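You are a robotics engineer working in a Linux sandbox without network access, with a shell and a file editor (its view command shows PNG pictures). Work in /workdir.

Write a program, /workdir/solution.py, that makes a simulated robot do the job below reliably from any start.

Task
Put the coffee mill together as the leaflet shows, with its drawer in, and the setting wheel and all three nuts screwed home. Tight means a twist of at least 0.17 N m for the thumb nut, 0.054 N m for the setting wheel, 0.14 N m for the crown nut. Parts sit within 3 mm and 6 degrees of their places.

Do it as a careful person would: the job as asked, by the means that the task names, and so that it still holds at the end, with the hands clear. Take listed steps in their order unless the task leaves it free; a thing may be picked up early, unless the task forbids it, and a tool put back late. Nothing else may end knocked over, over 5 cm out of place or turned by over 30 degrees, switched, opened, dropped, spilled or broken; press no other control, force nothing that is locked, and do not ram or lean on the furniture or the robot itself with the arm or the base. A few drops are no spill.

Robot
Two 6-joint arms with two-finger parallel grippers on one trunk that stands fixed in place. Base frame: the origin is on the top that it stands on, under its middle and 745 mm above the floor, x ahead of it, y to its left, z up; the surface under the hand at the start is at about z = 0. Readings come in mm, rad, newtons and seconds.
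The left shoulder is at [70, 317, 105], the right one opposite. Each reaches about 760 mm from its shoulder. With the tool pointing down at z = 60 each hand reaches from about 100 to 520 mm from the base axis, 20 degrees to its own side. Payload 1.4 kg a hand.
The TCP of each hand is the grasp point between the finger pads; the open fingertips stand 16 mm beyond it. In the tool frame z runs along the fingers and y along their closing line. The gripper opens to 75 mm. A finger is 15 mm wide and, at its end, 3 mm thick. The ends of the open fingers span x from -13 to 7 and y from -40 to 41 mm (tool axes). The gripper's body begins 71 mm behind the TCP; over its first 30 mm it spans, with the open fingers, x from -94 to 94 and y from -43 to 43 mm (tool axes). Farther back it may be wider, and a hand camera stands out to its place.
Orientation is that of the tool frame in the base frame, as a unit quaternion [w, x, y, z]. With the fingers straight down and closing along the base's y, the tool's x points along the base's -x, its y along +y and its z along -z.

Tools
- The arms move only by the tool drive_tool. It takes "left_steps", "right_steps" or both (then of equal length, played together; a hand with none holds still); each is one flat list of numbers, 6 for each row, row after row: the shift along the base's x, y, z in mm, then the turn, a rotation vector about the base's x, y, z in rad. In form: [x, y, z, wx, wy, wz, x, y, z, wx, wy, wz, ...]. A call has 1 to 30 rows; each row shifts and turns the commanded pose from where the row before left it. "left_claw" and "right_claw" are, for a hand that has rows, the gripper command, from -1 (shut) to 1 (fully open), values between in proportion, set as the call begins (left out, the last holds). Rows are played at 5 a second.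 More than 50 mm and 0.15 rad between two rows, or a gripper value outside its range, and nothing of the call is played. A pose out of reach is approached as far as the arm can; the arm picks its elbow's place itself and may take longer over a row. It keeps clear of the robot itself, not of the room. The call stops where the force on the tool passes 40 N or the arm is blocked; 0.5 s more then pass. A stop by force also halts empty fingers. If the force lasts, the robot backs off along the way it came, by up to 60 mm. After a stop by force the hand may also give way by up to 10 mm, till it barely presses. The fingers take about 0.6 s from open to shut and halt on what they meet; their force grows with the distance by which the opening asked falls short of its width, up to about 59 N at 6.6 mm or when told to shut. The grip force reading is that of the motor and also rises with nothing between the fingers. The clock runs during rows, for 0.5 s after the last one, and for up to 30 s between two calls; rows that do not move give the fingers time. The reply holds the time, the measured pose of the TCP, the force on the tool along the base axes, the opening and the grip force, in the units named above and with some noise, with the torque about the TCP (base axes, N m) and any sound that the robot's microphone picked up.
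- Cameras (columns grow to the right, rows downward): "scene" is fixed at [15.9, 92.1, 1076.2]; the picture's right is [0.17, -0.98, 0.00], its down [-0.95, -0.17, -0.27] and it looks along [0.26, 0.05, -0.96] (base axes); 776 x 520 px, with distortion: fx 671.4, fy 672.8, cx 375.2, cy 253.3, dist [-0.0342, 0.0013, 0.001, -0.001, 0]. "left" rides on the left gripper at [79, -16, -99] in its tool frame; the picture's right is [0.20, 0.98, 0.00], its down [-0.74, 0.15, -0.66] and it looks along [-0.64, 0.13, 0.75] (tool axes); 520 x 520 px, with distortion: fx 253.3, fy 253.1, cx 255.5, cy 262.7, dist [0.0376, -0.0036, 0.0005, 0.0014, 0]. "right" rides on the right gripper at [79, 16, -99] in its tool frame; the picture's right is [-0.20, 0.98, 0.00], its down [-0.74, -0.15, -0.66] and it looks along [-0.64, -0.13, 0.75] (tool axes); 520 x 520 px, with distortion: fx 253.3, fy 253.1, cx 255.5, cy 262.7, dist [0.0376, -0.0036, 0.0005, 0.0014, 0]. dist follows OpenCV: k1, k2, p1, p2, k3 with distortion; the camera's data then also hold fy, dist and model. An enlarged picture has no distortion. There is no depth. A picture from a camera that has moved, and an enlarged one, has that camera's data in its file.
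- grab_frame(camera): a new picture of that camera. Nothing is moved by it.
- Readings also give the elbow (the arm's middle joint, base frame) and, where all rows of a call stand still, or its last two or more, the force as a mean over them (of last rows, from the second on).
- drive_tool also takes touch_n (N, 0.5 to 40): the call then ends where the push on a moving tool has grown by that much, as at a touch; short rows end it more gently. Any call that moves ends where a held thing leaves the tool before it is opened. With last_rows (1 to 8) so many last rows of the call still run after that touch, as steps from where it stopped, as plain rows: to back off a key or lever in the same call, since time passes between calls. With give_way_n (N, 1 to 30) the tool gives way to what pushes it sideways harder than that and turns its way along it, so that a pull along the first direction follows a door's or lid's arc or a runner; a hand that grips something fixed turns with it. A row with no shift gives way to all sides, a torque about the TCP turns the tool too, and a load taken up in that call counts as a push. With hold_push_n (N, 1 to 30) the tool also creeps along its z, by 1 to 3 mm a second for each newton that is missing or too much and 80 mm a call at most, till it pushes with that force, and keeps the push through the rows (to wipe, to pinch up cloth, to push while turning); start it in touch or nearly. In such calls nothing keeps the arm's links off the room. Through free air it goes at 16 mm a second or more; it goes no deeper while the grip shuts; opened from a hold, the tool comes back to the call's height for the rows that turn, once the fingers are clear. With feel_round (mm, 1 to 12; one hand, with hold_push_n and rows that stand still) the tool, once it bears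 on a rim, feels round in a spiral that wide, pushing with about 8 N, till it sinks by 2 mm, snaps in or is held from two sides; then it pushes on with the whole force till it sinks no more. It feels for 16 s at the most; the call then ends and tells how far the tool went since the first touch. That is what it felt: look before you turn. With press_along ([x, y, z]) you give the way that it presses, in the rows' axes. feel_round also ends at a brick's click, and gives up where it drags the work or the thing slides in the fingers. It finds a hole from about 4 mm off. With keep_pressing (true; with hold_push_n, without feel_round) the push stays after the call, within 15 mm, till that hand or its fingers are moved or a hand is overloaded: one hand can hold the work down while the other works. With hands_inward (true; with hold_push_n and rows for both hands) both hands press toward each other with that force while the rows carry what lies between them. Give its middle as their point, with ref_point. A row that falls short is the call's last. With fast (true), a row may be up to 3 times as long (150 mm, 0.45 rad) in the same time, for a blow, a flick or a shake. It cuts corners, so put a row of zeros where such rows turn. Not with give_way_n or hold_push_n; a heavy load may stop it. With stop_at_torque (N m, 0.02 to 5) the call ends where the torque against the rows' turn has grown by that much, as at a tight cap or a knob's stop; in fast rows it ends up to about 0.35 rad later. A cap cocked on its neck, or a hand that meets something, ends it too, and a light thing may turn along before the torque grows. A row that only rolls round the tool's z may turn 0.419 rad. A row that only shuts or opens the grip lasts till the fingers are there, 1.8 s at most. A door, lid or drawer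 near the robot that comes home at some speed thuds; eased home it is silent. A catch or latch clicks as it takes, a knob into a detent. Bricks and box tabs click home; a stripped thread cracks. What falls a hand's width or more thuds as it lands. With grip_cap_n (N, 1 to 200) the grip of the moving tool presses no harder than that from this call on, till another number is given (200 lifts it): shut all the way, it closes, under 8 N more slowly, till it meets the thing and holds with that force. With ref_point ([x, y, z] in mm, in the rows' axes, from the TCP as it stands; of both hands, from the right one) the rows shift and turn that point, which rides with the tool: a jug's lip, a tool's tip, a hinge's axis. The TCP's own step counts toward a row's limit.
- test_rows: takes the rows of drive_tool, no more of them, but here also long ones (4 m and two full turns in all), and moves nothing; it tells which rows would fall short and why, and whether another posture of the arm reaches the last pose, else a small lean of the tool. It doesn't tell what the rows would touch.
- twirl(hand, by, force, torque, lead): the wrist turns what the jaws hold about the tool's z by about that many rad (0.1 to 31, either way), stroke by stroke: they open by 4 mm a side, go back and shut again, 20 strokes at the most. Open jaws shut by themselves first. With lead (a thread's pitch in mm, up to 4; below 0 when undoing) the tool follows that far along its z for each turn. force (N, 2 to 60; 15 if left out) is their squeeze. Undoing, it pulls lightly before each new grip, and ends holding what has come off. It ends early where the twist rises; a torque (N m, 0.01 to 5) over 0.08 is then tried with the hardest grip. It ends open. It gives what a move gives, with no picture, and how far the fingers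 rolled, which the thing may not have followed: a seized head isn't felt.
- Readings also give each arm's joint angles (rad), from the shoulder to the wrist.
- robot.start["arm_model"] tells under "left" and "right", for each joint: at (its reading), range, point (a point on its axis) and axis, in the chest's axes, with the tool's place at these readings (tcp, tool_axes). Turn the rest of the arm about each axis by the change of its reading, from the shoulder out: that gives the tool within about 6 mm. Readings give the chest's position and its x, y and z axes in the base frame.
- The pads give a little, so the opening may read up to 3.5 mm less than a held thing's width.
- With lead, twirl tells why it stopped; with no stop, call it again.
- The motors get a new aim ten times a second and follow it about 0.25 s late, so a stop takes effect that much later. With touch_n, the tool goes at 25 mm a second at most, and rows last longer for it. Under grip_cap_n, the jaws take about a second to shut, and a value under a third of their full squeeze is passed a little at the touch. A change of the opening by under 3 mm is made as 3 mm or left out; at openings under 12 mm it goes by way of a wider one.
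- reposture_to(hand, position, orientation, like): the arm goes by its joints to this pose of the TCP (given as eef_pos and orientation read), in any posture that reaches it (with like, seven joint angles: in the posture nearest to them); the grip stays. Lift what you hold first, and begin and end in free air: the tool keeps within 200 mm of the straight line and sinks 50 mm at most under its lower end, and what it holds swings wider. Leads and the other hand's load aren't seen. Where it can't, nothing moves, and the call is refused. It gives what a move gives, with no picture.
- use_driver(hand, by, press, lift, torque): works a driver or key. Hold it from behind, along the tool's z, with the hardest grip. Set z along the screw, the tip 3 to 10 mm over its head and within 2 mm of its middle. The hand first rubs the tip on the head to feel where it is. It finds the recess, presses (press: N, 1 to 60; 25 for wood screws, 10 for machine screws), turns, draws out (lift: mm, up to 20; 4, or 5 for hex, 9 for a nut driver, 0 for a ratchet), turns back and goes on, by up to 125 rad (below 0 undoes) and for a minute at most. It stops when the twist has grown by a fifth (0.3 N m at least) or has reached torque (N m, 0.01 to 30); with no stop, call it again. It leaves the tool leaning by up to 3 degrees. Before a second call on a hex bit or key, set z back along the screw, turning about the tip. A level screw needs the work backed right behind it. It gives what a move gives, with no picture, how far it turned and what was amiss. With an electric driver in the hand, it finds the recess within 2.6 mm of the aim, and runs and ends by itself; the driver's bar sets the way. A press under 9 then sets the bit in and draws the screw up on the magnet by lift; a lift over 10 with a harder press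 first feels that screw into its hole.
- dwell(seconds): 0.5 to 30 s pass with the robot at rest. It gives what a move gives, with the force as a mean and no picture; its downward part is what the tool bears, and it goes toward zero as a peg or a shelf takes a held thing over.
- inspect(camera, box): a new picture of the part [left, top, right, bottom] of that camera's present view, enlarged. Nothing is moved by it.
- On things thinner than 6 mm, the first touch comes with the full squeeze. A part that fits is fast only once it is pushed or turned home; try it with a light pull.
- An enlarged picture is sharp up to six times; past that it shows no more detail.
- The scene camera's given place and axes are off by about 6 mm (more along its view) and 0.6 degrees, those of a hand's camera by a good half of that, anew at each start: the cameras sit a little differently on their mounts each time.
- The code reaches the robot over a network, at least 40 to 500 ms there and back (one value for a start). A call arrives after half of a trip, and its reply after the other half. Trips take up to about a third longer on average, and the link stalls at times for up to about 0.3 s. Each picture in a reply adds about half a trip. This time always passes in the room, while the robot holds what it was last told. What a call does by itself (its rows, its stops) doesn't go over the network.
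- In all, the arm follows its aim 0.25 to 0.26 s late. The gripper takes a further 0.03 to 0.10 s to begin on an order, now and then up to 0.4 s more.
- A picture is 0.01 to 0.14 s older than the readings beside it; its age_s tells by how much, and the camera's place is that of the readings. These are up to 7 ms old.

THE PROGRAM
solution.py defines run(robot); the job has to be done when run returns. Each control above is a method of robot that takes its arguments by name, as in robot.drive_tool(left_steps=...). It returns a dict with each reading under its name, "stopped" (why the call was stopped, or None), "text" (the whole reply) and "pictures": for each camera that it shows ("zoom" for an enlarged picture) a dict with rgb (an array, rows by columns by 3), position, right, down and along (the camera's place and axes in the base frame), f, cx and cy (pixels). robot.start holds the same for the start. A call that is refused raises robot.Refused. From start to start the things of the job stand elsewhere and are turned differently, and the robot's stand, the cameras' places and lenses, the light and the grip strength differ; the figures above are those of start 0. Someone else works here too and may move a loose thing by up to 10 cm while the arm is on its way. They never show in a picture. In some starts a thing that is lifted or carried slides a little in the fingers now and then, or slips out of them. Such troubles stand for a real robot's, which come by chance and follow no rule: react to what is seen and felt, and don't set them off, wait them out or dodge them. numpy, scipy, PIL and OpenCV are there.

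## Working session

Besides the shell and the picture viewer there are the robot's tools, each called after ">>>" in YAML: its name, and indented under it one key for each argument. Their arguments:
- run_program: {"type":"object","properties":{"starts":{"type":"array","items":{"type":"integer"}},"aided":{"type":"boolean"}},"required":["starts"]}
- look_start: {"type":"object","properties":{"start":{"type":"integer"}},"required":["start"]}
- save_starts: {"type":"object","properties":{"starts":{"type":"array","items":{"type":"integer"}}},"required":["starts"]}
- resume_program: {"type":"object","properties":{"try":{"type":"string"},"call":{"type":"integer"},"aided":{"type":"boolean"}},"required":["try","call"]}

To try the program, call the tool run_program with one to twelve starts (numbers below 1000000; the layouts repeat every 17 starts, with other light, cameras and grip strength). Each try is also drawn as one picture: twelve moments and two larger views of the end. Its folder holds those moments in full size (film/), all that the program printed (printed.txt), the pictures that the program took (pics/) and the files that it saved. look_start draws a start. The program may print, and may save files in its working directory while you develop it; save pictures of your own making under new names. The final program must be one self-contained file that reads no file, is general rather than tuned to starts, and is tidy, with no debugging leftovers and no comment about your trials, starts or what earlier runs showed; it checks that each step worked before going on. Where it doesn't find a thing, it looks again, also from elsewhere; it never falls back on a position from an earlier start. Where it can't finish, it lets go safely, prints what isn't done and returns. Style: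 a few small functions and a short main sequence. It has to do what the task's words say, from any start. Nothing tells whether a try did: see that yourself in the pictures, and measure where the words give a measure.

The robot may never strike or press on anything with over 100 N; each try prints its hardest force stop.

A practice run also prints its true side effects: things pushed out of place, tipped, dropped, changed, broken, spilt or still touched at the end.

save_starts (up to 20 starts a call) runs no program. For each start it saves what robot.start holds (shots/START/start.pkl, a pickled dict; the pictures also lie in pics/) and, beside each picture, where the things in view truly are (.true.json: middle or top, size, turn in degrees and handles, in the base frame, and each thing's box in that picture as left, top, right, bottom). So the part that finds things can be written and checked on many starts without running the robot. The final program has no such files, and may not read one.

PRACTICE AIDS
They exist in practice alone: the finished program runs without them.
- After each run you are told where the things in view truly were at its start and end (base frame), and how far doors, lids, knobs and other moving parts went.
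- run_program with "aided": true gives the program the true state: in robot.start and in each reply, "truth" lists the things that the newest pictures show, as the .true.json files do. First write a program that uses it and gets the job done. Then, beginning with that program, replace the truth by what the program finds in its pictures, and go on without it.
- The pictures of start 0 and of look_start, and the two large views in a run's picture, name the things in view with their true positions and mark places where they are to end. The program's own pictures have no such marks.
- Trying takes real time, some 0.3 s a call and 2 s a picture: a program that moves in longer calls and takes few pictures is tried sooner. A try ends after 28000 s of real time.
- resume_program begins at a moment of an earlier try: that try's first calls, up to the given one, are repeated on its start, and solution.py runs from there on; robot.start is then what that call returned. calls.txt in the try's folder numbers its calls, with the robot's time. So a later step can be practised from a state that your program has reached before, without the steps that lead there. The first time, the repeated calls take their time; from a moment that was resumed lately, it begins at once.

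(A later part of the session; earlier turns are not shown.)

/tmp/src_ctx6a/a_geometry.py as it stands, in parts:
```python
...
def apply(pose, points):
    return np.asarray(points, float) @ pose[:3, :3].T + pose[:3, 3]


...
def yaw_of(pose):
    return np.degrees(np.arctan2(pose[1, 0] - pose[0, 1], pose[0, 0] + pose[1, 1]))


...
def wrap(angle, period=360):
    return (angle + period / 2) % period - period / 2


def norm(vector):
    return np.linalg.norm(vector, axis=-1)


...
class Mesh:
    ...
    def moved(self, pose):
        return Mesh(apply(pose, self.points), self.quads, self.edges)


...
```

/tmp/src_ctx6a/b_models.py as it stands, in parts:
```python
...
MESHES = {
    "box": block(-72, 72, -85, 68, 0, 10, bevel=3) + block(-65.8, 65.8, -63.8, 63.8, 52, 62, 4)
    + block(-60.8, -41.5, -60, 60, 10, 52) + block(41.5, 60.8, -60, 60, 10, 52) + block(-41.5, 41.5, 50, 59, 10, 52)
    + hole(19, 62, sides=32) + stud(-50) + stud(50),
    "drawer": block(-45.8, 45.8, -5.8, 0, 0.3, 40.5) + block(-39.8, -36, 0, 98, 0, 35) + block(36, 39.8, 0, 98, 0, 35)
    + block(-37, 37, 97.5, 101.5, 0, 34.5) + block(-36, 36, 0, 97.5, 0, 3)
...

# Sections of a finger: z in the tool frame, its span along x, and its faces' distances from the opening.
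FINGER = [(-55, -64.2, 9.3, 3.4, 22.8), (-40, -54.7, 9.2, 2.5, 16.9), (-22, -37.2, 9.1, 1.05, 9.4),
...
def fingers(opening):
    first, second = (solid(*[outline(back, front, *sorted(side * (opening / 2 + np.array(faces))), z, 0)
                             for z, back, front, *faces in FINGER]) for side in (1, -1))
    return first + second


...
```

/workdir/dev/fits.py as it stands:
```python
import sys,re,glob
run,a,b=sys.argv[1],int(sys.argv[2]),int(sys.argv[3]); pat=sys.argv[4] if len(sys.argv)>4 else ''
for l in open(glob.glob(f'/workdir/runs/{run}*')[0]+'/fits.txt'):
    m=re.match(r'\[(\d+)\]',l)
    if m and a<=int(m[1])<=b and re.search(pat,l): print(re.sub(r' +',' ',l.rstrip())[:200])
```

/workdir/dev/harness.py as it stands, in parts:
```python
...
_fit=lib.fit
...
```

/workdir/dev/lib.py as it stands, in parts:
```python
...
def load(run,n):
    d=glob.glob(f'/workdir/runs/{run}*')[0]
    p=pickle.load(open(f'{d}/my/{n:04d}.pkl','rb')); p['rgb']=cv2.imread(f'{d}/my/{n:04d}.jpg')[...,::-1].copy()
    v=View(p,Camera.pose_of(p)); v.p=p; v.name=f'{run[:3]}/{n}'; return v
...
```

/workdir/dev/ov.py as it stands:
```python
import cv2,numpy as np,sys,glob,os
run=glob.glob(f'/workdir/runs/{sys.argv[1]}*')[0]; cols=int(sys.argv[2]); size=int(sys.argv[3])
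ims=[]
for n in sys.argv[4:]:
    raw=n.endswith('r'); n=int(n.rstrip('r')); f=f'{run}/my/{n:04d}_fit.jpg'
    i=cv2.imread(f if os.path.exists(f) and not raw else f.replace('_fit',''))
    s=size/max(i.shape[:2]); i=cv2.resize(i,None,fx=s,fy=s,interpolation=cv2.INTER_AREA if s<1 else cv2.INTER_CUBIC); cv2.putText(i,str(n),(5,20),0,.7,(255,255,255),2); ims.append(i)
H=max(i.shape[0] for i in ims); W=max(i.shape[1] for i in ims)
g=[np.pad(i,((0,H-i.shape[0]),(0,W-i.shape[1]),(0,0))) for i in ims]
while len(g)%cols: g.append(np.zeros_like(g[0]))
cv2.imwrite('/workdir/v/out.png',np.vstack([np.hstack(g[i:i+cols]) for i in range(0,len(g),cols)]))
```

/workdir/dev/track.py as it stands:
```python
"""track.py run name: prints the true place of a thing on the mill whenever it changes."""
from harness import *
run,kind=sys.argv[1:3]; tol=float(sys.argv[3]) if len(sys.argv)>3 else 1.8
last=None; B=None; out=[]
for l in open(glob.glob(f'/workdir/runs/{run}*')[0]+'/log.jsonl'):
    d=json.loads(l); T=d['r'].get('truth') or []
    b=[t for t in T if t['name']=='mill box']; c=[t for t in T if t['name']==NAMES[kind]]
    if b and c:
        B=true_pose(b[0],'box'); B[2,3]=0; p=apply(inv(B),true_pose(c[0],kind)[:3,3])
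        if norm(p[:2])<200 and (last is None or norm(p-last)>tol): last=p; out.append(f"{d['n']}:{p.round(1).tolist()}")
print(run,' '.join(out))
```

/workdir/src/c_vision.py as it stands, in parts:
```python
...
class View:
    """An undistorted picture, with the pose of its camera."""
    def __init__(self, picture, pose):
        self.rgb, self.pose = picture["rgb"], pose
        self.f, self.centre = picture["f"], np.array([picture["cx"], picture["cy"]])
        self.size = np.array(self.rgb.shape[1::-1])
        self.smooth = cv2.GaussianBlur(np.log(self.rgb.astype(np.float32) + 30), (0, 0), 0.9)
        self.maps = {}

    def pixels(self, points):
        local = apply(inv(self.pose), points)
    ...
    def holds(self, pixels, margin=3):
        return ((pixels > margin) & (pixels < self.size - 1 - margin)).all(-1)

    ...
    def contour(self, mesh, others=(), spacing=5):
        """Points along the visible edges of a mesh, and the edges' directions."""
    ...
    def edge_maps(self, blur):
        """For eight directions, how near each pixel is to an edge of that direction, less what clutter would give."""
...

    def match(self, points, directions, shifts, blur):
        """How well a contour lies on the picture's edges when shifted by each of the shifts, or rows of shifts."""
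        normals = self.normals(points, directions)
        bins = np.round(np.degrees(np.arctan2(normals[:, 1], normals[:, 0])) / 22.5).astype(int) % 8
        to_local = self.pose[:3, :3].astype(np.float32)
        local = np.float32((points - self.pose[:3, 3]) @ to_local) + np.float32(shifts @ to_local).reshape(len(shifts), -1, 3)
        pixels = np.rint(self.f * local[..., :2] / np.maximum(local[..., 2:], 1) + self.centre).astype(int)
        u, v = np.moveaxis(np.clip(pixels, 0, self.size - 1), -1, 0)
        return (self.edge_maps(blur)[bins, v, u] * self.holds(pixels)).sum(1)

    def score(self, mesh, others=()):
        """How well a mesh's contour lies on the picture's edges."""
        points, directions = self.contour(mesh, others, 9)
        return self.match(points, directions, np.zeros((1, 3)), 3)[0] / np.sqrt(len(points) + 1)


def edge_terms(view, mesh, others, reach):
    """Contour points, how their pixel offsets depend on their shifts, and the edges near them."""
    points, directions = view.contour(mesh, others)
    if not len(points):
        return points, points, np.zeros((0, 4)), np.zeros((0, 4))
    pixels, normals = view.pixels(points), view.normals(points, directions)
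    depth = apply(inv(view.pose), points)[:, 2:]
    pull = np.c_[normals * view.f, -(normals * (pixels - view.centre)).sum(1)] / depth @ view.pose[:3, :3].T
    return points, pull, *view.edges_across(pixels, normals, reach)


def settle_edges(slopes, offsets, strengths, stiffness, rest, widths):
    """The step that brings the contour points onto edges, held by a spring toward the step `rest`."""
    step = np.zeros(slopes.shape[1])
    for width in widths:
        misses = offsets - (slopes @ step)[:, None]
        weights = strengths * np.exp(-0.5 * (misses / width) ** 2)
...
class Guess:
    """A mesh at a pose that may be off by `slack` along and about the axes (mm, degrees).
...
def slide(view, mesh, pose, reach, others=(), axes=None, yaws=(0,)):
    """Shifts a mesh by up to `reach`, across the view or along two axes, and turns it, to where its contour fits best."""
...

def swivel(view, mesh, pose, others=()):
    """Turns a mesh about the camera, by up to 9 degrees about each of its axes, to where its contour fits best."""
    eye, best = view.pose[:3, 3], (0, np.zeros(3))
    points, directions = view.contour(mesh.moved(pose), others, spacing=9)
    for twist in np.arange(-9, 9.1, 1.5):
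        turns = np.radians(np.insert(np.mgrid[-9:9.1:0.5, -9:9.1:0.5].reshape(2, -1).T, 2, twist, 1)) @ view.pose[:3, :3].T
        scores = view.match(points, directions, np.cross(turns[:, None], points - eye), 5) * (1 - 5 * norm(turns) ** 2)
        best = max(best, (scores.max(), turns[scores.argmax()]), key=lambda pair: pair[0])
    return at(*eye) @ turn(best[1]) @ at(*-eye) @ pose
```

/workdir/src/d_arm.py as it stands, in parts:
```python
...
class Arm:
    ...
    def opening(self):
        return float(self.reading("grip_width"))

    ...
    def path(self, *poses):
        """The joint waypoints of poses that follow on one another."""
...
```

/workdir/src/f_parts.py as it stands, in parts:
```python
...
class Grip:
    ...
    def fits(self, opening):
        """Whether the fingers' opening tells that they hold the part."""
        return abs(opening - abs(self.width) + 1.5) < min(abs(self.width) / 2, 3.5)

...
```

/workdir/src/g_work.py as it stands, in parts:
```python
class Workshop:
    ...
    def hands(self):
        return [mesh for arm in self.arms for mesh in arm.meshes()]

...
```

```bash
cd /workdir && python - <<'E'
import re
p='src/c_vision.py'; s=open(p).read()
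s=s.replace('''        self.maps = {}

    def pixels''','''        self.maps = {}

    def pixels''')
s=s.replace('''    def match(self, points, directions, shifts, blur):
        """How well a contour lies on the picture's edges when shifted by each of the shifts, or rows of shifts."""''','''    def match(self, points, directions, shifts, blur, mask=None):
        """How well a contour lies on the picture's edges when shifted by each of the shifts, or rows of shifts."""''')
s=s.replace('''        return (self.edge_maps(blur)[bins, v, u] * self.holds(pixels)).sum(1)
''','''        return (self.edge_maps(blur)[bins, v, u] * self.holds(pixels) * (1 if mask is None else mask[v, u])).sum(1)
''')
s=s.replace('''        return self.match(points, directions, np.zeros((1, 3)), 3)[0] / np.sqrt(len(points) + 1)
''','''        return self.match(points, directions, np.zeros((1, 3)), 3)[0] / np.sqrt(len(points) + 1)

    def covered(self, *meshes):
        """Which pixels the meshes cover."""
        mask = np.zeros(self.rgb.shape[:2], np.uint8)
        for mesh in meshes:
            ahead = (apply(inv(self.pose), mesh.points)[mesh.quads, 2] > 5).all(1)
            for quad in np.int32(self.pixels(mesh.points)[mesh.quads[ahead]]):
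                cv2.fillConvexPoly(mask, quad, 1)
        return mask > 0

    def tints(self):
        """For each pixel, the logarithms of red over green, of blue over green and of the brightness."""
        return np.log(cv2.blur(self.rgb, (3, 3)) + np.float32(8)) @ np.float32([[1, 0, 1 / 3], [-1, -1, 1 / 3], [0, 1, 1 / 3]])


def likeness(tints, tint):
    return np.exp(-0.5 * norm((tints - tint) / [0.2, 0.25, 0.55]) ** 2)
''')
s=s.replace('''def swivel(''','''def search(view, mesh, tint, rests, symmetry, hands):
    """Where on the table a mesh that rests in one of some poses may be, as (score, pose), the best first."""
    eye, side = view.pose[:3, 3], view.pose[2, 3] / 4
    coloured = cv2.dilate(likeness(view.tints(), tint) * ~view.covered(*hands), np.ones((9, 9)))
    cells = np.mgrid[slice(*TABLE[0], side), slice(*TABLE[1], side), 0:1].reshape(3, -1).T
    found = []
    for cell in cells[view.holds(view.pixels(cells), -20) & (norm(cells - eye) < 2.2 * eye[2])]:
        pixel = norm(cell - eye) / view.f
        size = norm(np.ptp(mesh.points, axis=0)) / pixel
        blur = int(np.clip(size / 30, 2, 5))
        steps = np.arange(-side / 2, side / 2 + blur * pixel, blur * pixel)
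        shifts = np.stack(np.meshgrid(steps, steps, [0]), -1).reshape(-1, 3)
        best = (0, None)
        for yaw in np.arange(0, symmetry, np.clip(280 * blur / size, 4, 15)):
            for pose in (at(*cell, yaw) @ rest for rest in rests):
                points, directions = view.contour(mesh.moved(pose), spacing=np.clip(size / 12, 3, 12))
                if len(points) > 15:
                    scores = view.match(points, directions, shifts, blur, coloured) / (len(points) + 15)
                    best = max(best, (scores.max(), at(*shifts[scores.argmax()]) @ pose), key=lambda pair: pair[0])
        found.append(best)
    return sorted((pair for pair in found if pair[0] > 0.1), key=lambda pair: -pair[0])


def swivel(''')
open(p,'w').write(s)
p='src/b_models.py'; s=open(p).read()
s=s.replace('''# Sections of a finger''','''# The things' colours, as View.tints gives them, and the stretch of the table that the hands can search.
TINTS = {"box": (0.48, -0.31, 4), "drawer": (0.3, -0.43, 4.6), "seat": (-0.47, -0.27, 4.4), "ring": (0, -0.03, 4.3),
         "spindle": (0.03, 0, 4.6), "hopper": (1.1, -0.06, 4.25), "pillar": (0.27, -0.9, 4.25),
         "bridge": (-0.47, -0.25, 4.35), "nut": (0.38, -0.98, 4.1), "washer": (0.03, 0, 5.4), "wheel": (0.1, -0.05, 3.75),
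         "crank": (0.12, -0.1, 4.65), "crown": (0.05, -0.04, 4.65), "board": (0, -0.15, 4.5)}
TABLE = (110, 640), (-680, 720)

# Sections of a finger''')
open(p,'w').write(s)
E
cat > dev/s1.py <<'E'
from harness import *
import re,time
SYM={'box':360,'drawer':360,'crank':360,'seat':180,'bridge':180,'board':180}
mode=sys.argv[1]
for d in sorted(glob.glob('/workdir/runs/046*'))[int(sys.argv[2])::2]:
    run=os.path.basename(d); w,_=pickle.load(open(d+'/state_cal.pkl','rb'))
    if mode=='scene':
        ns=[int(re.search(r'overview (\d+)',open(d+'/out.txt').read())[1])]; kinds=['box','board']
    else:
        ns=[int(n) for n in re.findall(r'fit calibrate \[(\d+)\]\s+board',open(d+'/fits.txt').read())]; ns=[ns[3],ns[9]]; kinds=sorted({p.kind for p in w.parts})
    for n in ns:
        v=load(run,n); w.link.readings=v.p['read']
        if mode!='scene': cam=[c for c in w.cameras.values() if c.name==v.p['camera']][0]; v.pose=cam.pose()
        t=time.time(); line=''
        for k in kinds:
            true=[p.pose for p in w.parts+[w.box]+w.boards if p.kind==k]
            c=search(v,MESHES[k],TINTS[k],[at(z=0 if k in('box','board') else 12)],SYM.get(k,1),w.hands())
            ok=[any(norm(gap(T,p)[:2])<25 and (k not in SYM or abs(wrap(yaw_of(T)-yaw_of(p),SYM[k]))<12) for T in true) for s,p in c]
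            near=[any(norm(gap(T,p)[:2])<40 for T in true) for s,p in c]
            vis=any(v.holds(v.pixels(T[:3,3])) and norm(T[:2,3]-v.pose[:2,3])<400 or mode=='scene' for T in true)
            tr=[s for (s,p),o in zip(c,ok) if o]; fa=[s for (s,p),o,ne in zip(c,ok,near) if not o and (not ne or not tr or s>tr[0])]
            line+=f" {k[:4]} "+(f"{max(tr,default=0)*100:.0f}" if vis else '-')+f"/{max(fa,default=0)*100:.0f}"
        print(run[-3:],n,line,f'{time.time()-t:.0f}s',flush=True)
E
cd dev; export OPENBLAS_NUM_THREADS=1; (python s1.py scene 0 & python s1.py scene 1; wait) ; (python s1.py hand 0 & python s1.py hand 1; wait)
```

```text
120 4  box 0/24 boar 32/23 6s
119 4  box 35/25 boar 28/24 9s
122 4  box 33/20 boar 35/22 6s
121 4  box 32/19 boar 28/25 6s
124 4  box 39/21 boar 37/21 6s
123 4  box 0/37 boar 0/30 7s
125 4  box 38/21 boar 31/22 7s
126 4  box 36/26 boar 35/23 10s
130 4  box 36/25 boar 39/29 6s
129 4  box 0/36 boar 23/21 8s
133 4  box 34/27 boar 25/27 6s
132 4  box 35/28 boar 33/35 7s
119 27  brid -/24 cran -/24 crow -/34 draw 31/28 hopp -/0 nut -/13 pill 33/15 ring 37/15 seat 43/16 spin 25/17 wash -/25 whee -/18 12s
120 27  brid -/21 cran -/23 crow -/35 draw 32/26 hopp -/0 nut -/19 pill 42/18 ring 40/18 seat 38/16 spin 19/18 wash -/27 whee -/23 14s
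119 51  brid 39/21 cran 32/24 crow 33/30 draw -/27 hopp 36/12 nut 34/0 pill -/14 ring -/16 seat -/12 spin -/19 wash 43/27 whee 40/13 13s
120 51  brid 33/16 cran 35/27 crow 32/29 draw -/26 hopp 29/0 nut 34/0 pill -/14 ring -/19 seat -/12 spin -/21 wash 37/19 whee 34/14 15s
121 27  brid -/20 cran -/22 crow -/29 draw 29/26 hopp -/0 nut -/13 pill 33/11 ring 32/15 seat 36/19 spin 25/21 wash -/32 whee -/16 12s
122 27  brid -/19 cran -/21 crow -/32 draw 32/31 hopp -/0 nut -/14 pill 40/13 ring 36/15 seat 41/11 spin 29/18 wash -/34 whee -/24 11s
121 53  brid 37/14 cran 27/22 crow 27/30 draw -/25 hopp 32/0 nut 30/0 pill -/17 ring -/19 seat -/11 spin -/19 wash 44/20 whee 36/19 13s
122 51  brid 36/15 cran 27/22 crow 28/32 draw -/27 hopp 32/0 nut 30/0 pill -/18 ring -/19 seat -/11 spin -/21 wash 44/22 whee 39/13 15s
123 27  brid -/19 cran -/21 crow -/24 draw 32/28 hopp -/0 nut -/17 pill 35/15 ring 33/16 seat 38/11 spin 27/15 wash -/14 whee -/18 12s
124 27  brid -/20 cran -/22 crow -/25 draw 30/27 hopp -/0 nut -/14 pill 36/20 ring 34/16 seat 34/14 spin 27/17 wash -/32 whee -/15 12s
123 51  brid 33/17 cran 0/24 crow 26/28 draw -/25 hopp 31/0 nut 29/0 pill -/12 ring -/18 seat -/10 spin -/22 wash 41/19 whee 34/12 15s
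124 51  brid 37/16 cran 31/27 crow 31/30 draw -/23 hopp 36/0 nut 32/0 pill -/12 ring -/18 seat -/12 spin -/19 wash 43/23 whee 40/13 13s
125 27  brid -/18 cran -/22 crow -/22 draw 32/30 hopp -/0 nut -/14 pill 38/19 ring 36/16 seat 38/13 spin 27/14 wash -/17 whee -/14 11s
126 27  brid -/22 cran -/21 crow -/34 draw 30/29 hopp -/0 nut -/14 pill 36/21 ring 32/20 seat 31/14 spin 26/19 wash -/25 whee -/16 10s
125 51  brid 35/21 cran 0/26 crow 28/29 draw -/29 hopp 33/10 nut 29/0 pill -/13 ring -/17 seat -/13 spin -/20 wash 40/28 whee 31/14 14s
126 51  brid 36/21 cran 29/25 crow 29/29 draw -/24 hopp 31/0 nut 32/0 pill -/11 ring -/17 seat -/11 spin -/18 wash 44/25 whee 42/14 13s
129 28  brid -/15 cran -/19 crow -/26 draw 33/30 hopp -/0 nut -/20 pill 36/15 ring 34/16 seat 33/14 spin 29/16 wash -/20 whee -/13 12s
130 29  brid -/23 cran -/20 crow -/33 draw 30/25 hopp -/0 nut -/18 pill 39/18 ring 41/19 seat 38/17 spin 13/17 wash -/26 whee -/20 14s
129 53  brid 37/21 cran 32/23 crow 26/30 draw -/24 hopp 28/0 nut 34/0 pill -/17 ring -/18 seat -/12 spin -/19 wash 44/19 whee 35/20 13s
130 52  brid 36/24 cran 34/25 crow 29/27 draw -/25 hopp 32/0 nut 36/0 pill -/16 ring -/20 seat -/15 spin -/20 wash 40/18 whee 38/13 13s
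132 27  brid -/17 cran -/22 crow -/30 draw 35/28 hopp -/0 nut -/19 pill 35/20 ring 41/19 seat 44/19 spin 11/14 wash -/27 whee -/20 13s
133 27  brid -/21 cran -/22 crow -/23 draw 32/29 hopp -/0 nut -/17 pill 39/16 ring 36/21 seat 31/13 spin 30/19 wash -/31 whee -/17 13s
132 51  brid 34/16 cran 29/29 crow 32/28 draw -/24 hopp 30/0 nut 38/0 pill -/11 ring -/21 seat -/11 spin -/19 wash 37/22 whee 45/15 14s
133 53  brid 32/21 cran 29/26 crow 29/28 draw -/30 hopp 33/13 nut 31/0 pill -/12 ring -/16 seat -/13 spin -/20 wash 42/21 whee 39/13 14s
```

```bash
cd /workdir && python - <<'E'
import cv2,numpy as np,glob,re
ims=[]
for r,ns in (('130',(27,29,31,33)),('123',(49,51,53,55))):
  for n in ns:
    d=glob.glob(f'runs/046*{r}')[0]
    i=cv2.imread(f'{d}/my/{n:04d}.jpg')
    if i is None: i=np.zeros((520,520,3),np.uint8)
    i=cv2.resize(i,(390,390),interpolation=cv2.INTER_AREA); cv2.putText(i,f'{r}/{n}',(5,20),0,.7,(255,255,255),2); ims.append(i)
cv2.imwrite('v/out.png',np.vstack([np.hstack(ims[k:k+4]) for k in range(0,8,4)]))
E
grep -h "^\[.*cal \[" runs/046_start12[39]/out.txt; grep -h " cal " runs/046_start12[39]/out.txt | cut -c1-200
```

```text
[57 t=131] cal [2 1 3 2 4 3 2 2 2 1 2 1 6 3 8 7 3 6 1 4 4 2 7 2] (382.1,207.7,0.0 yaw -60.3 tilt 0.0) (-9.0,0.5,0.0 yaw -0.6 tilt 0.0)
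[59 t=130] cal [2 3 7 2 3 2 2 3 2 1 1 2 4 2 4 2 3 1 2 3 2 1 1 2] (223.8,203.7,0.0 yaw -72.7 tilt 0.0) (-3.8,-2.7,0.0 yaw 0.1 tilt 0.0)
[57 t=131] cal [2 1 3 2 4 3 2 2 2 1 2 1 6 3 8 7 3 6 1 4 4 2 7 2] (382.1,207.7,0.0 yaw -60.3 tilt 0.0) (-9.0,0.5,0.0 yaw -0.6 tilt 0.0)
[96 t=155] saved cal call 96
[59 t=130] cal [2 3 7 2 3 2 2 3 2 1 1 2 4 2 4 2 3 1 2 3 2 1 1 2] (223.8,203.7,0.0 yaw -72.7 tilt 0.0) (-3.8,-2.7,0.0 yaw 0.1 tilt 0.0)
[98 t=149] saved cal call 98
```

View /workdir/v/out.png

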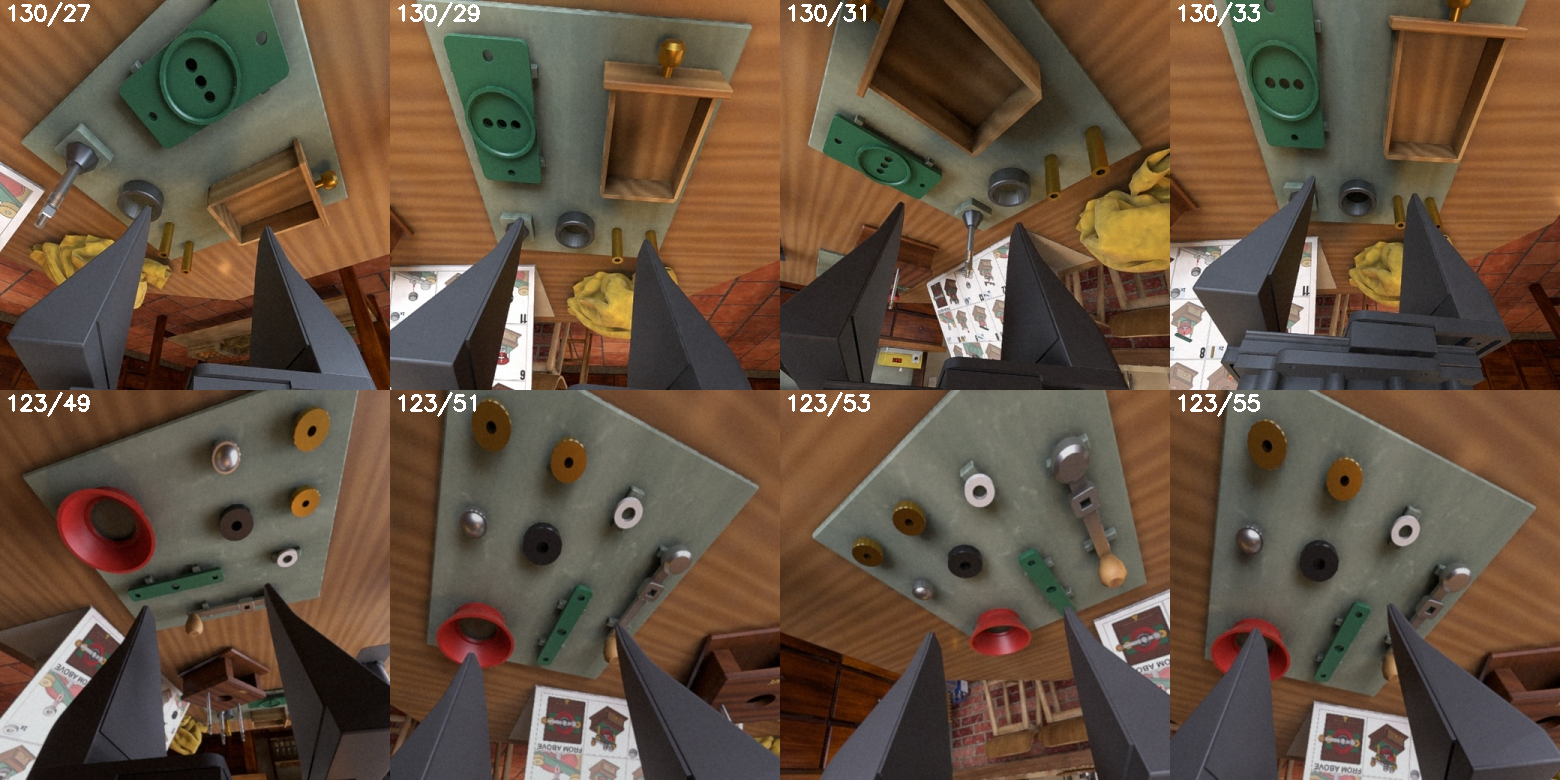

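```bash
cd /workdir && grep -c "def search" src/c_vision.py && cat > dev/f2.py <<'E'
from harness import *
import re
for d in sorted(glob.glob('/workdir/runs/046*')):
    run=os.path.basename(d); w,_=pickle.load(open(d+'/state_cal.pkl','rb'))
    ns=[int(n) for n in re.findall(r'fit calibrate \[(\d+)\]\s+- ',open(d+'/fits.txt').read())]
    for pair in (ns[:2],ns[2:4]):
        line=''
        for delta in (0,1):
          res=[]
          for n in pair:
            v=load(run,n); w.link.readings=v.p['read']; cam=[c for c in w.cameras.values() if c.name==v.p['camera']][0]; v.pose=cam.pose(); arm=cam.arm
            mesh,pose=fingers(arm.opening()+delta),arm.pose()
            g=_fit([v],[Guess(mesh,slide(v,mesh,pose,7),[5,5,5,1,1,1])],[PALM.moved(pose)],(16,8,4,3)) if 0 else lib.__dict__['fit'].__globals__['_fit']([v],[Guess(mesh,slide(v,mesh,pose,7),[5,5,5,1,1,1])],[PALM.moved(pose)],(16,8,4,3))
            e=gap(np.eye(4),inv(pose)@g.pose); res.append(e[:3]); line+=f' w{arm.opening():.0f} s{g.support:.2f} {e[:3].round(1)}'
          line+=' |'
        print(run[-3:],v.p['camera'][0],line)
E
cd dev; python f2.py
```

```text
1
119 l  w62 s0.81 [-0.1 -0.1  0.2] w30 s0.81 [ 1.  -0.2 -1.9] | w62 s0.79 [-1.3  0.1  2.1] w30 s0.77 [-2.2  0.4  3.1] |
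119 r  w62 s0.84 [-0.5 -0.1  0.1] w30 s0.79 [ 1.1  0.  -1.3] | w62 s0.84 [-1.6 -0.3  2.1] w30 s0.72 [-1.6 -0.5  3.1] |
120 l  w62 s0.76 [-0.1 -0.   0.4] w30 s0.76 [ 1.1 -0.  -1.5] | w62 s0.75 [-1.3  0.2  2.4] w30 s0.71 [-1.5  0.4  2.3] |
120 r  w62 s0.79 [ 0.   0.2 -0. ] w30 s0.74 [ 0.3  0.1 -0.9] | w62 s0.83 [-1.  -0.1  2. ] w30 s0.71 [-2.1 -0.5  2.7] |
121 l  w62 s0.74 [-0.1  0.1  0.3] w30 s0.78 [ 0.6 -0.  -1.4] | w62 s0.73 [-1.3  0.4  2.4] w30 s0.73 [-1.9  0.6  3. ] |
121 r  w62 s0.84 [-0.5 -0.   0.2] w30 s0.79 [ 1.  0. -1.] | w62 s0.85 [-1.7 -0.3  2.2] w30 s0.74 [-1.5 -0.5  3. ] |
122 l  w62 s0.82 [-0.   0.1  0.3] w30 s0.79 [ 0.9 -0.1 -1.8] | w62 s0.82 [-1.2  0.4  2.4] w30 s0.78 [-2.1  0.6  3. ] |
122 r  w62 s0.79 [-0.1 -0.   0.3] w30 s0.81 [ 0.7  0.1 -1.3] | w62 s0.78 [-1.3 -0.3  2.2] w30 s0.73 [-1.9 -0.6  3. ] |
123 l  w62 s0.82 [ 0.1 -0.   0. ] w30 s0.78 [ 0.2  0.1 -0.6] | w62 s0.82 [-1.1  0.2  2.1] w30 s0.74 [-2.1  0.5  3.2] |
123 r  w62 s0.62 [ 0.9  0.1 -2.6] w30 s0.65 [ 5.   2.6 -8.8] | w62 s0.61 [-0.2 -0.1 -0.2] w30 s0.78 [ 2.7  2.4 -3.9] |
124 l  w62 s0.77 [-0.   0.1  0.1] w30 s0.80 [ 1.  -0.3 -1.6] | w62 s0.75 [-1.3  0.4  2.1] w30 s0.78 [-1.9  0.6  3. ] |
124 r  w62 s0.83 [-0.2  0.   0.3] w30 s0.83 [ 0.7 -0.  -1.1] | w62 s0.82 [-1.4 -0.2  2.3] w30 s0.79 [-1.6 -0.4  2.3] |
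125 l  w62 s0.81 [-0.   0.1  0.2] w30 s0.81 [ 0.5 -0.  -1. ] | w62 s0.81 [-1.2  0.4  2.2] w30 s0.76 [-2.   0.7  3.1] |
125 r  w62 s0.76 [-0.3  0.   0.2] w30 s0.79 [ 0.6 -0.  -0.6] | w62 s0.75 [-1.5 -0.2  2.1] w30 s0.74 [-1.7 -0.5  3.1] |
126 l  w62 s0.78 [-0.1  0.2  0.6] w30 s0.74 [ 1.  -0.2 -2. ] | w62 s0.80 [-1.3  0.4  2.6] w30 s0.77 [-1.8  0.6  2.6] |
126 r  w62 s0.83 [-0.7 -0.1  0.8] w30 s0.84 [ 1.1  0.  -1. ] | w62 s0.85 [-2.  -0.3  2.7] w30 s0.77 [-1.4 -0.5  3.2] |
129 l  w62 s0.72 [-0.1  0.  -0.2] w30 s0.78 [ 1.3  0.  -0.4] | w62 s0.72 [-1.3  0.4  1.8] w30 s0.73 [-1.2  0.7  3.3] |
129 r  w62 s0.79 [-0.3 -0.1  0.1] w30 s0.81 [ 0.8  0.1 -1.1] | w62 s0.80 [-1.4 -0.3  2.2] w30 s0.78 [-1.6 -0.4  2.9] |
130 l  w62 s0.75 [ 0.  -0.   0.1] w30 s0.78 [ 1.2 -0.  -1.6] | w62 s0.74 [-1.1  0.2  2.1] w30 s0.77 [-1.2  0.4  2.1] |
130 r  w62 s0.84 [-0.2  0.2  0.4] w30 s0.77 [ 0.6  0.1 -0.7] | w62 s0.83 [-1.3 -0.   2.4] w30 s0.73 [-1.8 -0.3  3.1] |
132 l  w62 s0.74 [-0.  -0.  -0.1] w30 s0.77 [ 1.3  0.  -0.8] | w62 s0.74 [-1.2  0.3  1.9] w30 s0.72 [-1.1  0.6  2.8] |
132 r  w62 s0.80 [0.1 0.3 0. ] w30 s0.78 [ 1.2  0.3 -1.7] | w62 s0.80 [-1.   0.1  2. ] w30 s0.76 [-1.2 -0.2  2.5] |
133 l  w62 s0.76 [0.1 0.1 0. ] w30 s0.79 [ 1.  -0.1 -1.5] | w62 s0.77 [-1.1  0.3  2. ] w30 s0.74 [-1.2  0.5  2.5] |
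133 r  w62 s0.79 [-0.5 -0.   0.2] w30 s0.79 [ 0.6 -0.  -0.5] | w62 s0.77 [-1.6 -0.2  2.2] w30 s0.73 [-1.9 -0.5  3.2] |
```

```bash
cd /workdir && python dev/fits.py 046_start123 30 58; python dev/ov.py 046_start123 4 390 $(grep -oP 'calibrate \[\K\d+(?=\]\s+- )' runs/046_start123/fits.txt | head -4)
```

```text
[31] fit calibrate [31] board 0.83/323 (344.0,470.2,-0.6 yaw -92.7 tilt 0.0)[-0.6 0.5 -0.6 0. 0. 0.1]
[35] fit calibrate [35] - 0.57/262 (279.2,39.8,178.0 yaw 55.0 tilt 165.3)[-0.8 -1.2 2.2 -0.3 -0.2 0.5]
[36] fit calibrate [36] box 0.80/725 (379.5,217.3,16.5 yaw -57.8 tilt 1.1)[-4.3 -3. 2.9 -0.9 1.3 0.3]
[38] fit calibrate [38] - 0.57/364 (293.5,-10.7,173.8 yaw 123.4 tilt 156.3)[ 0.3 -0.5 0.1 -1.4 -0.6 0.7]
[39] fit calibrate [39] box 0.89/671 (393.1,207.9,-1.0 yaw -59.5 tilt 0.5)[-1.3 0.4 1. 0.9 0.7 1.1]
[41] fit calibrate [41] box 0.82/670 (389.6,206.7,-3.7 yaw -60.0 tilt 0.9)[ 1.3 -0. -0.8 -0.2 -1. -0.3]
[43] fit calibrate [43] box 0.82/411 (382.9,217.9,-0.7 yaw -60.2 tilt 0.5)[ 0.5 0.8 -1. -0.8 0.2 -1. ]
[45] fit calibrate [45] board 0.67/291 (343.3,473.4,1.2 yaw -92.5 tilt 0.3)[ 0.7 -0.5 1.2 0.3 0.1 -0. ]
[47] fit calibrate [47] board 0.76/151 (345.1,469.6,3.8 yaw -92.1 tilt 0.6)[-1.8 -4.5 3.8 0.3 0.5 0.2]
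[49] fit calibrate [49] board 0.82/339 (343.6,-112.9,2.3 yaw -88.6 tilt 0.5)[ 0.6 -1.5 2.3 -0.4 -0.1 0.2]
[51] fit calibrate [51] board 0.89/363 (336.9,-109.2,-0.6 yaw -88.9 tilt 0.1)[ 0.1 0.8 -0.6 -0.1 0.1 0.1]
[53] fit calibrate [53] board 0.77/346 (338.8,-104.2,-0.0 yaw -89.0 tilt 0.9)[ 0.2 -0.2 -0. -0.8 0.4 0.1]
[55] fit calibrate [55] board 0.92/333 (336.5,-110.0,0.7 yaw -89.0 tilt 0.2)[-0.1 0.9 0.7 -0.2 0.1 0.2]
```

View /workdir/v/out.png

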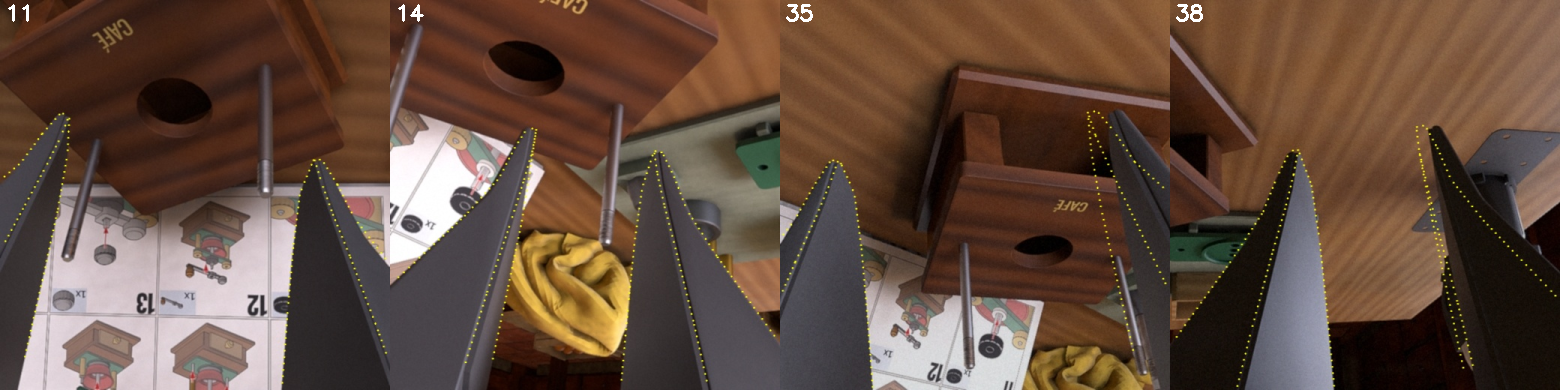

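```bash
cd /workdir && python - <<'E'
import glob,re,numpy as np
S={}
for d in sorted(glob.glob('runs/046*')):
    for l in open(d+'/fits.txt'):
        m=re.search(r'fit (sight|check_hold|fit_mill) \[[\d, ]+\]\s+(\S+) ([\d.]+)/(\d+) (?:\(([-\d.]+),([-\d.]+),([-\d.]+))?',l)
        if m: S.setdefault((m[1],m[2]),[]).append((float(m[3]),int(m[4]),float(m[7] or 0)))
for k in sorted(S):
    a=np.array(S[k]); print(*k,len(a),np.percentile(a[:,0],[0,10,50,100]).round(2),'n',int(a[:,1].min()),int(np.median(a[:,1])),*(['z',np.percentile(a[:,2],[0,10,50,90,100]).round(1)] if k[0]=='sight' else []))
E
cd dev; for s in 119 121 122 126 133; do python track.py 046_start$s drawer 1.9 | cut -c1-400 | rev | cut -c1-170 | rev; done
```

```text
check_hold bridge 18 [0.57 0.83 0.85 0.93] n 251 260
check_hold crank 18 [0.69 0.7  0.74 0.78] n 350 366
check_hold crown 22 [0.75 0.78 0.82 0.88] n 217 234
check_hold drawer 26 [0.52 0.76 0.82 0.86] n 348 367
check_hold hopper 12 [0.82 0.82 0.83 0.84] n 517 541
check_hold nut 28 [0.82 0.91 0.94 0.97] n 192 205
check_hold pillar 26 [0.94 0.95 0.96 0.97] n 165 172
check_hold ring 14 [0.69 0.7  0.74 0.78] n 618 631
check_hold seat 20 [0.76 0.76 0.79 0.85] n 800 809
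check_hold spindle 14 [0.64 0.66 0.68 0.69] n 256 276
check_hold washer 12 [0.8  0.8  0.86 0.9 ] n 218 226
check_hold wheel 12 [0.92 0.92 0.94 0.95] n 257 259
fit_mill bridge 126 [0.8  0.83 0.87 0.94] n 184 401
fit_mill crank 92 [0.58 0.75 0.78 0.84] n 296 523
fit_mill crown 39 [0.59 0.76 0.82 0.92] n 77 180
fit_mill drawer 108 [0.19 0.37 0.79 0.96] n 136 448
fit_mill hopper 40 [0.79 0.82 0.86 0.92] n 390 720
fit_mill nut 87 [0.69 0.78 0.84 0.93] n 56 171
fit_mill pillar 119 [0.8  0.86 0.92 0.98] n 74 187
fit_mill ring 30 [0.74 0.75 0.86 0.89] n 311 628
fit_mill seat 94 [0.75 0.77 0.82 0.88] n 715 1023
fit_mill spindle 35 [0.63 0.66 0.69 0.79] n 198 337
fit_mill washer 49 [0.8  0.84 0.87 0.94] n 74 133
fit_mill wheel 51 [0.8  0.83 0.89 0.94] n 114 219
sight - 500 [0.15 0.71 0.79 0.91] n 458 1148 z [-4.  -1.5 -0.8  0.2  1.7]
sight box 46 [0.23 0.57 0.88 0.93] n 400 500 z [-2.7 -1.  -0.3  0.6  1.5]
sight bridge 14 [0.78 0.8  0.88 0.9 ] n 247 286 z [15.2 15.9 17.2 17.5 17.6]
sight crank 12 [0.69 0.73 0.76 0.81] n 308 363 z [15.7 15.7 16.2 16.8 17.2]
sight crown 18 [0.07 0.57 0.8  0.86] n 126 209 z [-2.1 -1.6  8.4 10.3 11.1]
sight drawer 46 [0.24 0.36 0.73 0.88] n 82 526 z [-0.3  5.2  6.4  7.  11.4]
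sight hopper 20 [0.74 0.76 0.79 0.83] n 548 642 z [ 7.4  7.5  8.   8.8 10.9]
sight nut 28 [0.8  0.86 0.9  0.95] n 167 212 z [-1.8  6.8  8.8 10.  11.6]
sight pillar 24 [0.9  0.92 0.94 0.97] n 147 187 z [5.6 6.  7.2 7.8 8. ]
sight ring 14 [0.74 0.76 0.8  0.82] n 507 613 z [5.9 6.3 7.3 8.5 8.5]
sight seat 18 [0.77 0.78 0.82 0.88] n 595 682 z [14.6 14.8 15.4 15.8 16.2]
sight spindle 14 [0.58 0.62 0.66 0.71] n 273 316 z [22.4 22.5 23.7 24.1 24.5]
sight washer 18 [0.82 0.84 0.9  0.96] n 190 228 z [15.8 16.  16.8 17.2 17.4]
sight wheel 12 [0.77 0.79 0.84 0.91] n 212 271 z [ 8.1  8.2  9.   9.8 10.3]bash: rev: command not found
bash: rev: command not found
bash: rev: command not found
bash: rev: command not found
bash: rev: command not found
bash: rev: command not found
bash: rev: command not found
bash: rev: command not found
bash: rev: command not found
bash: rev: command not found
```

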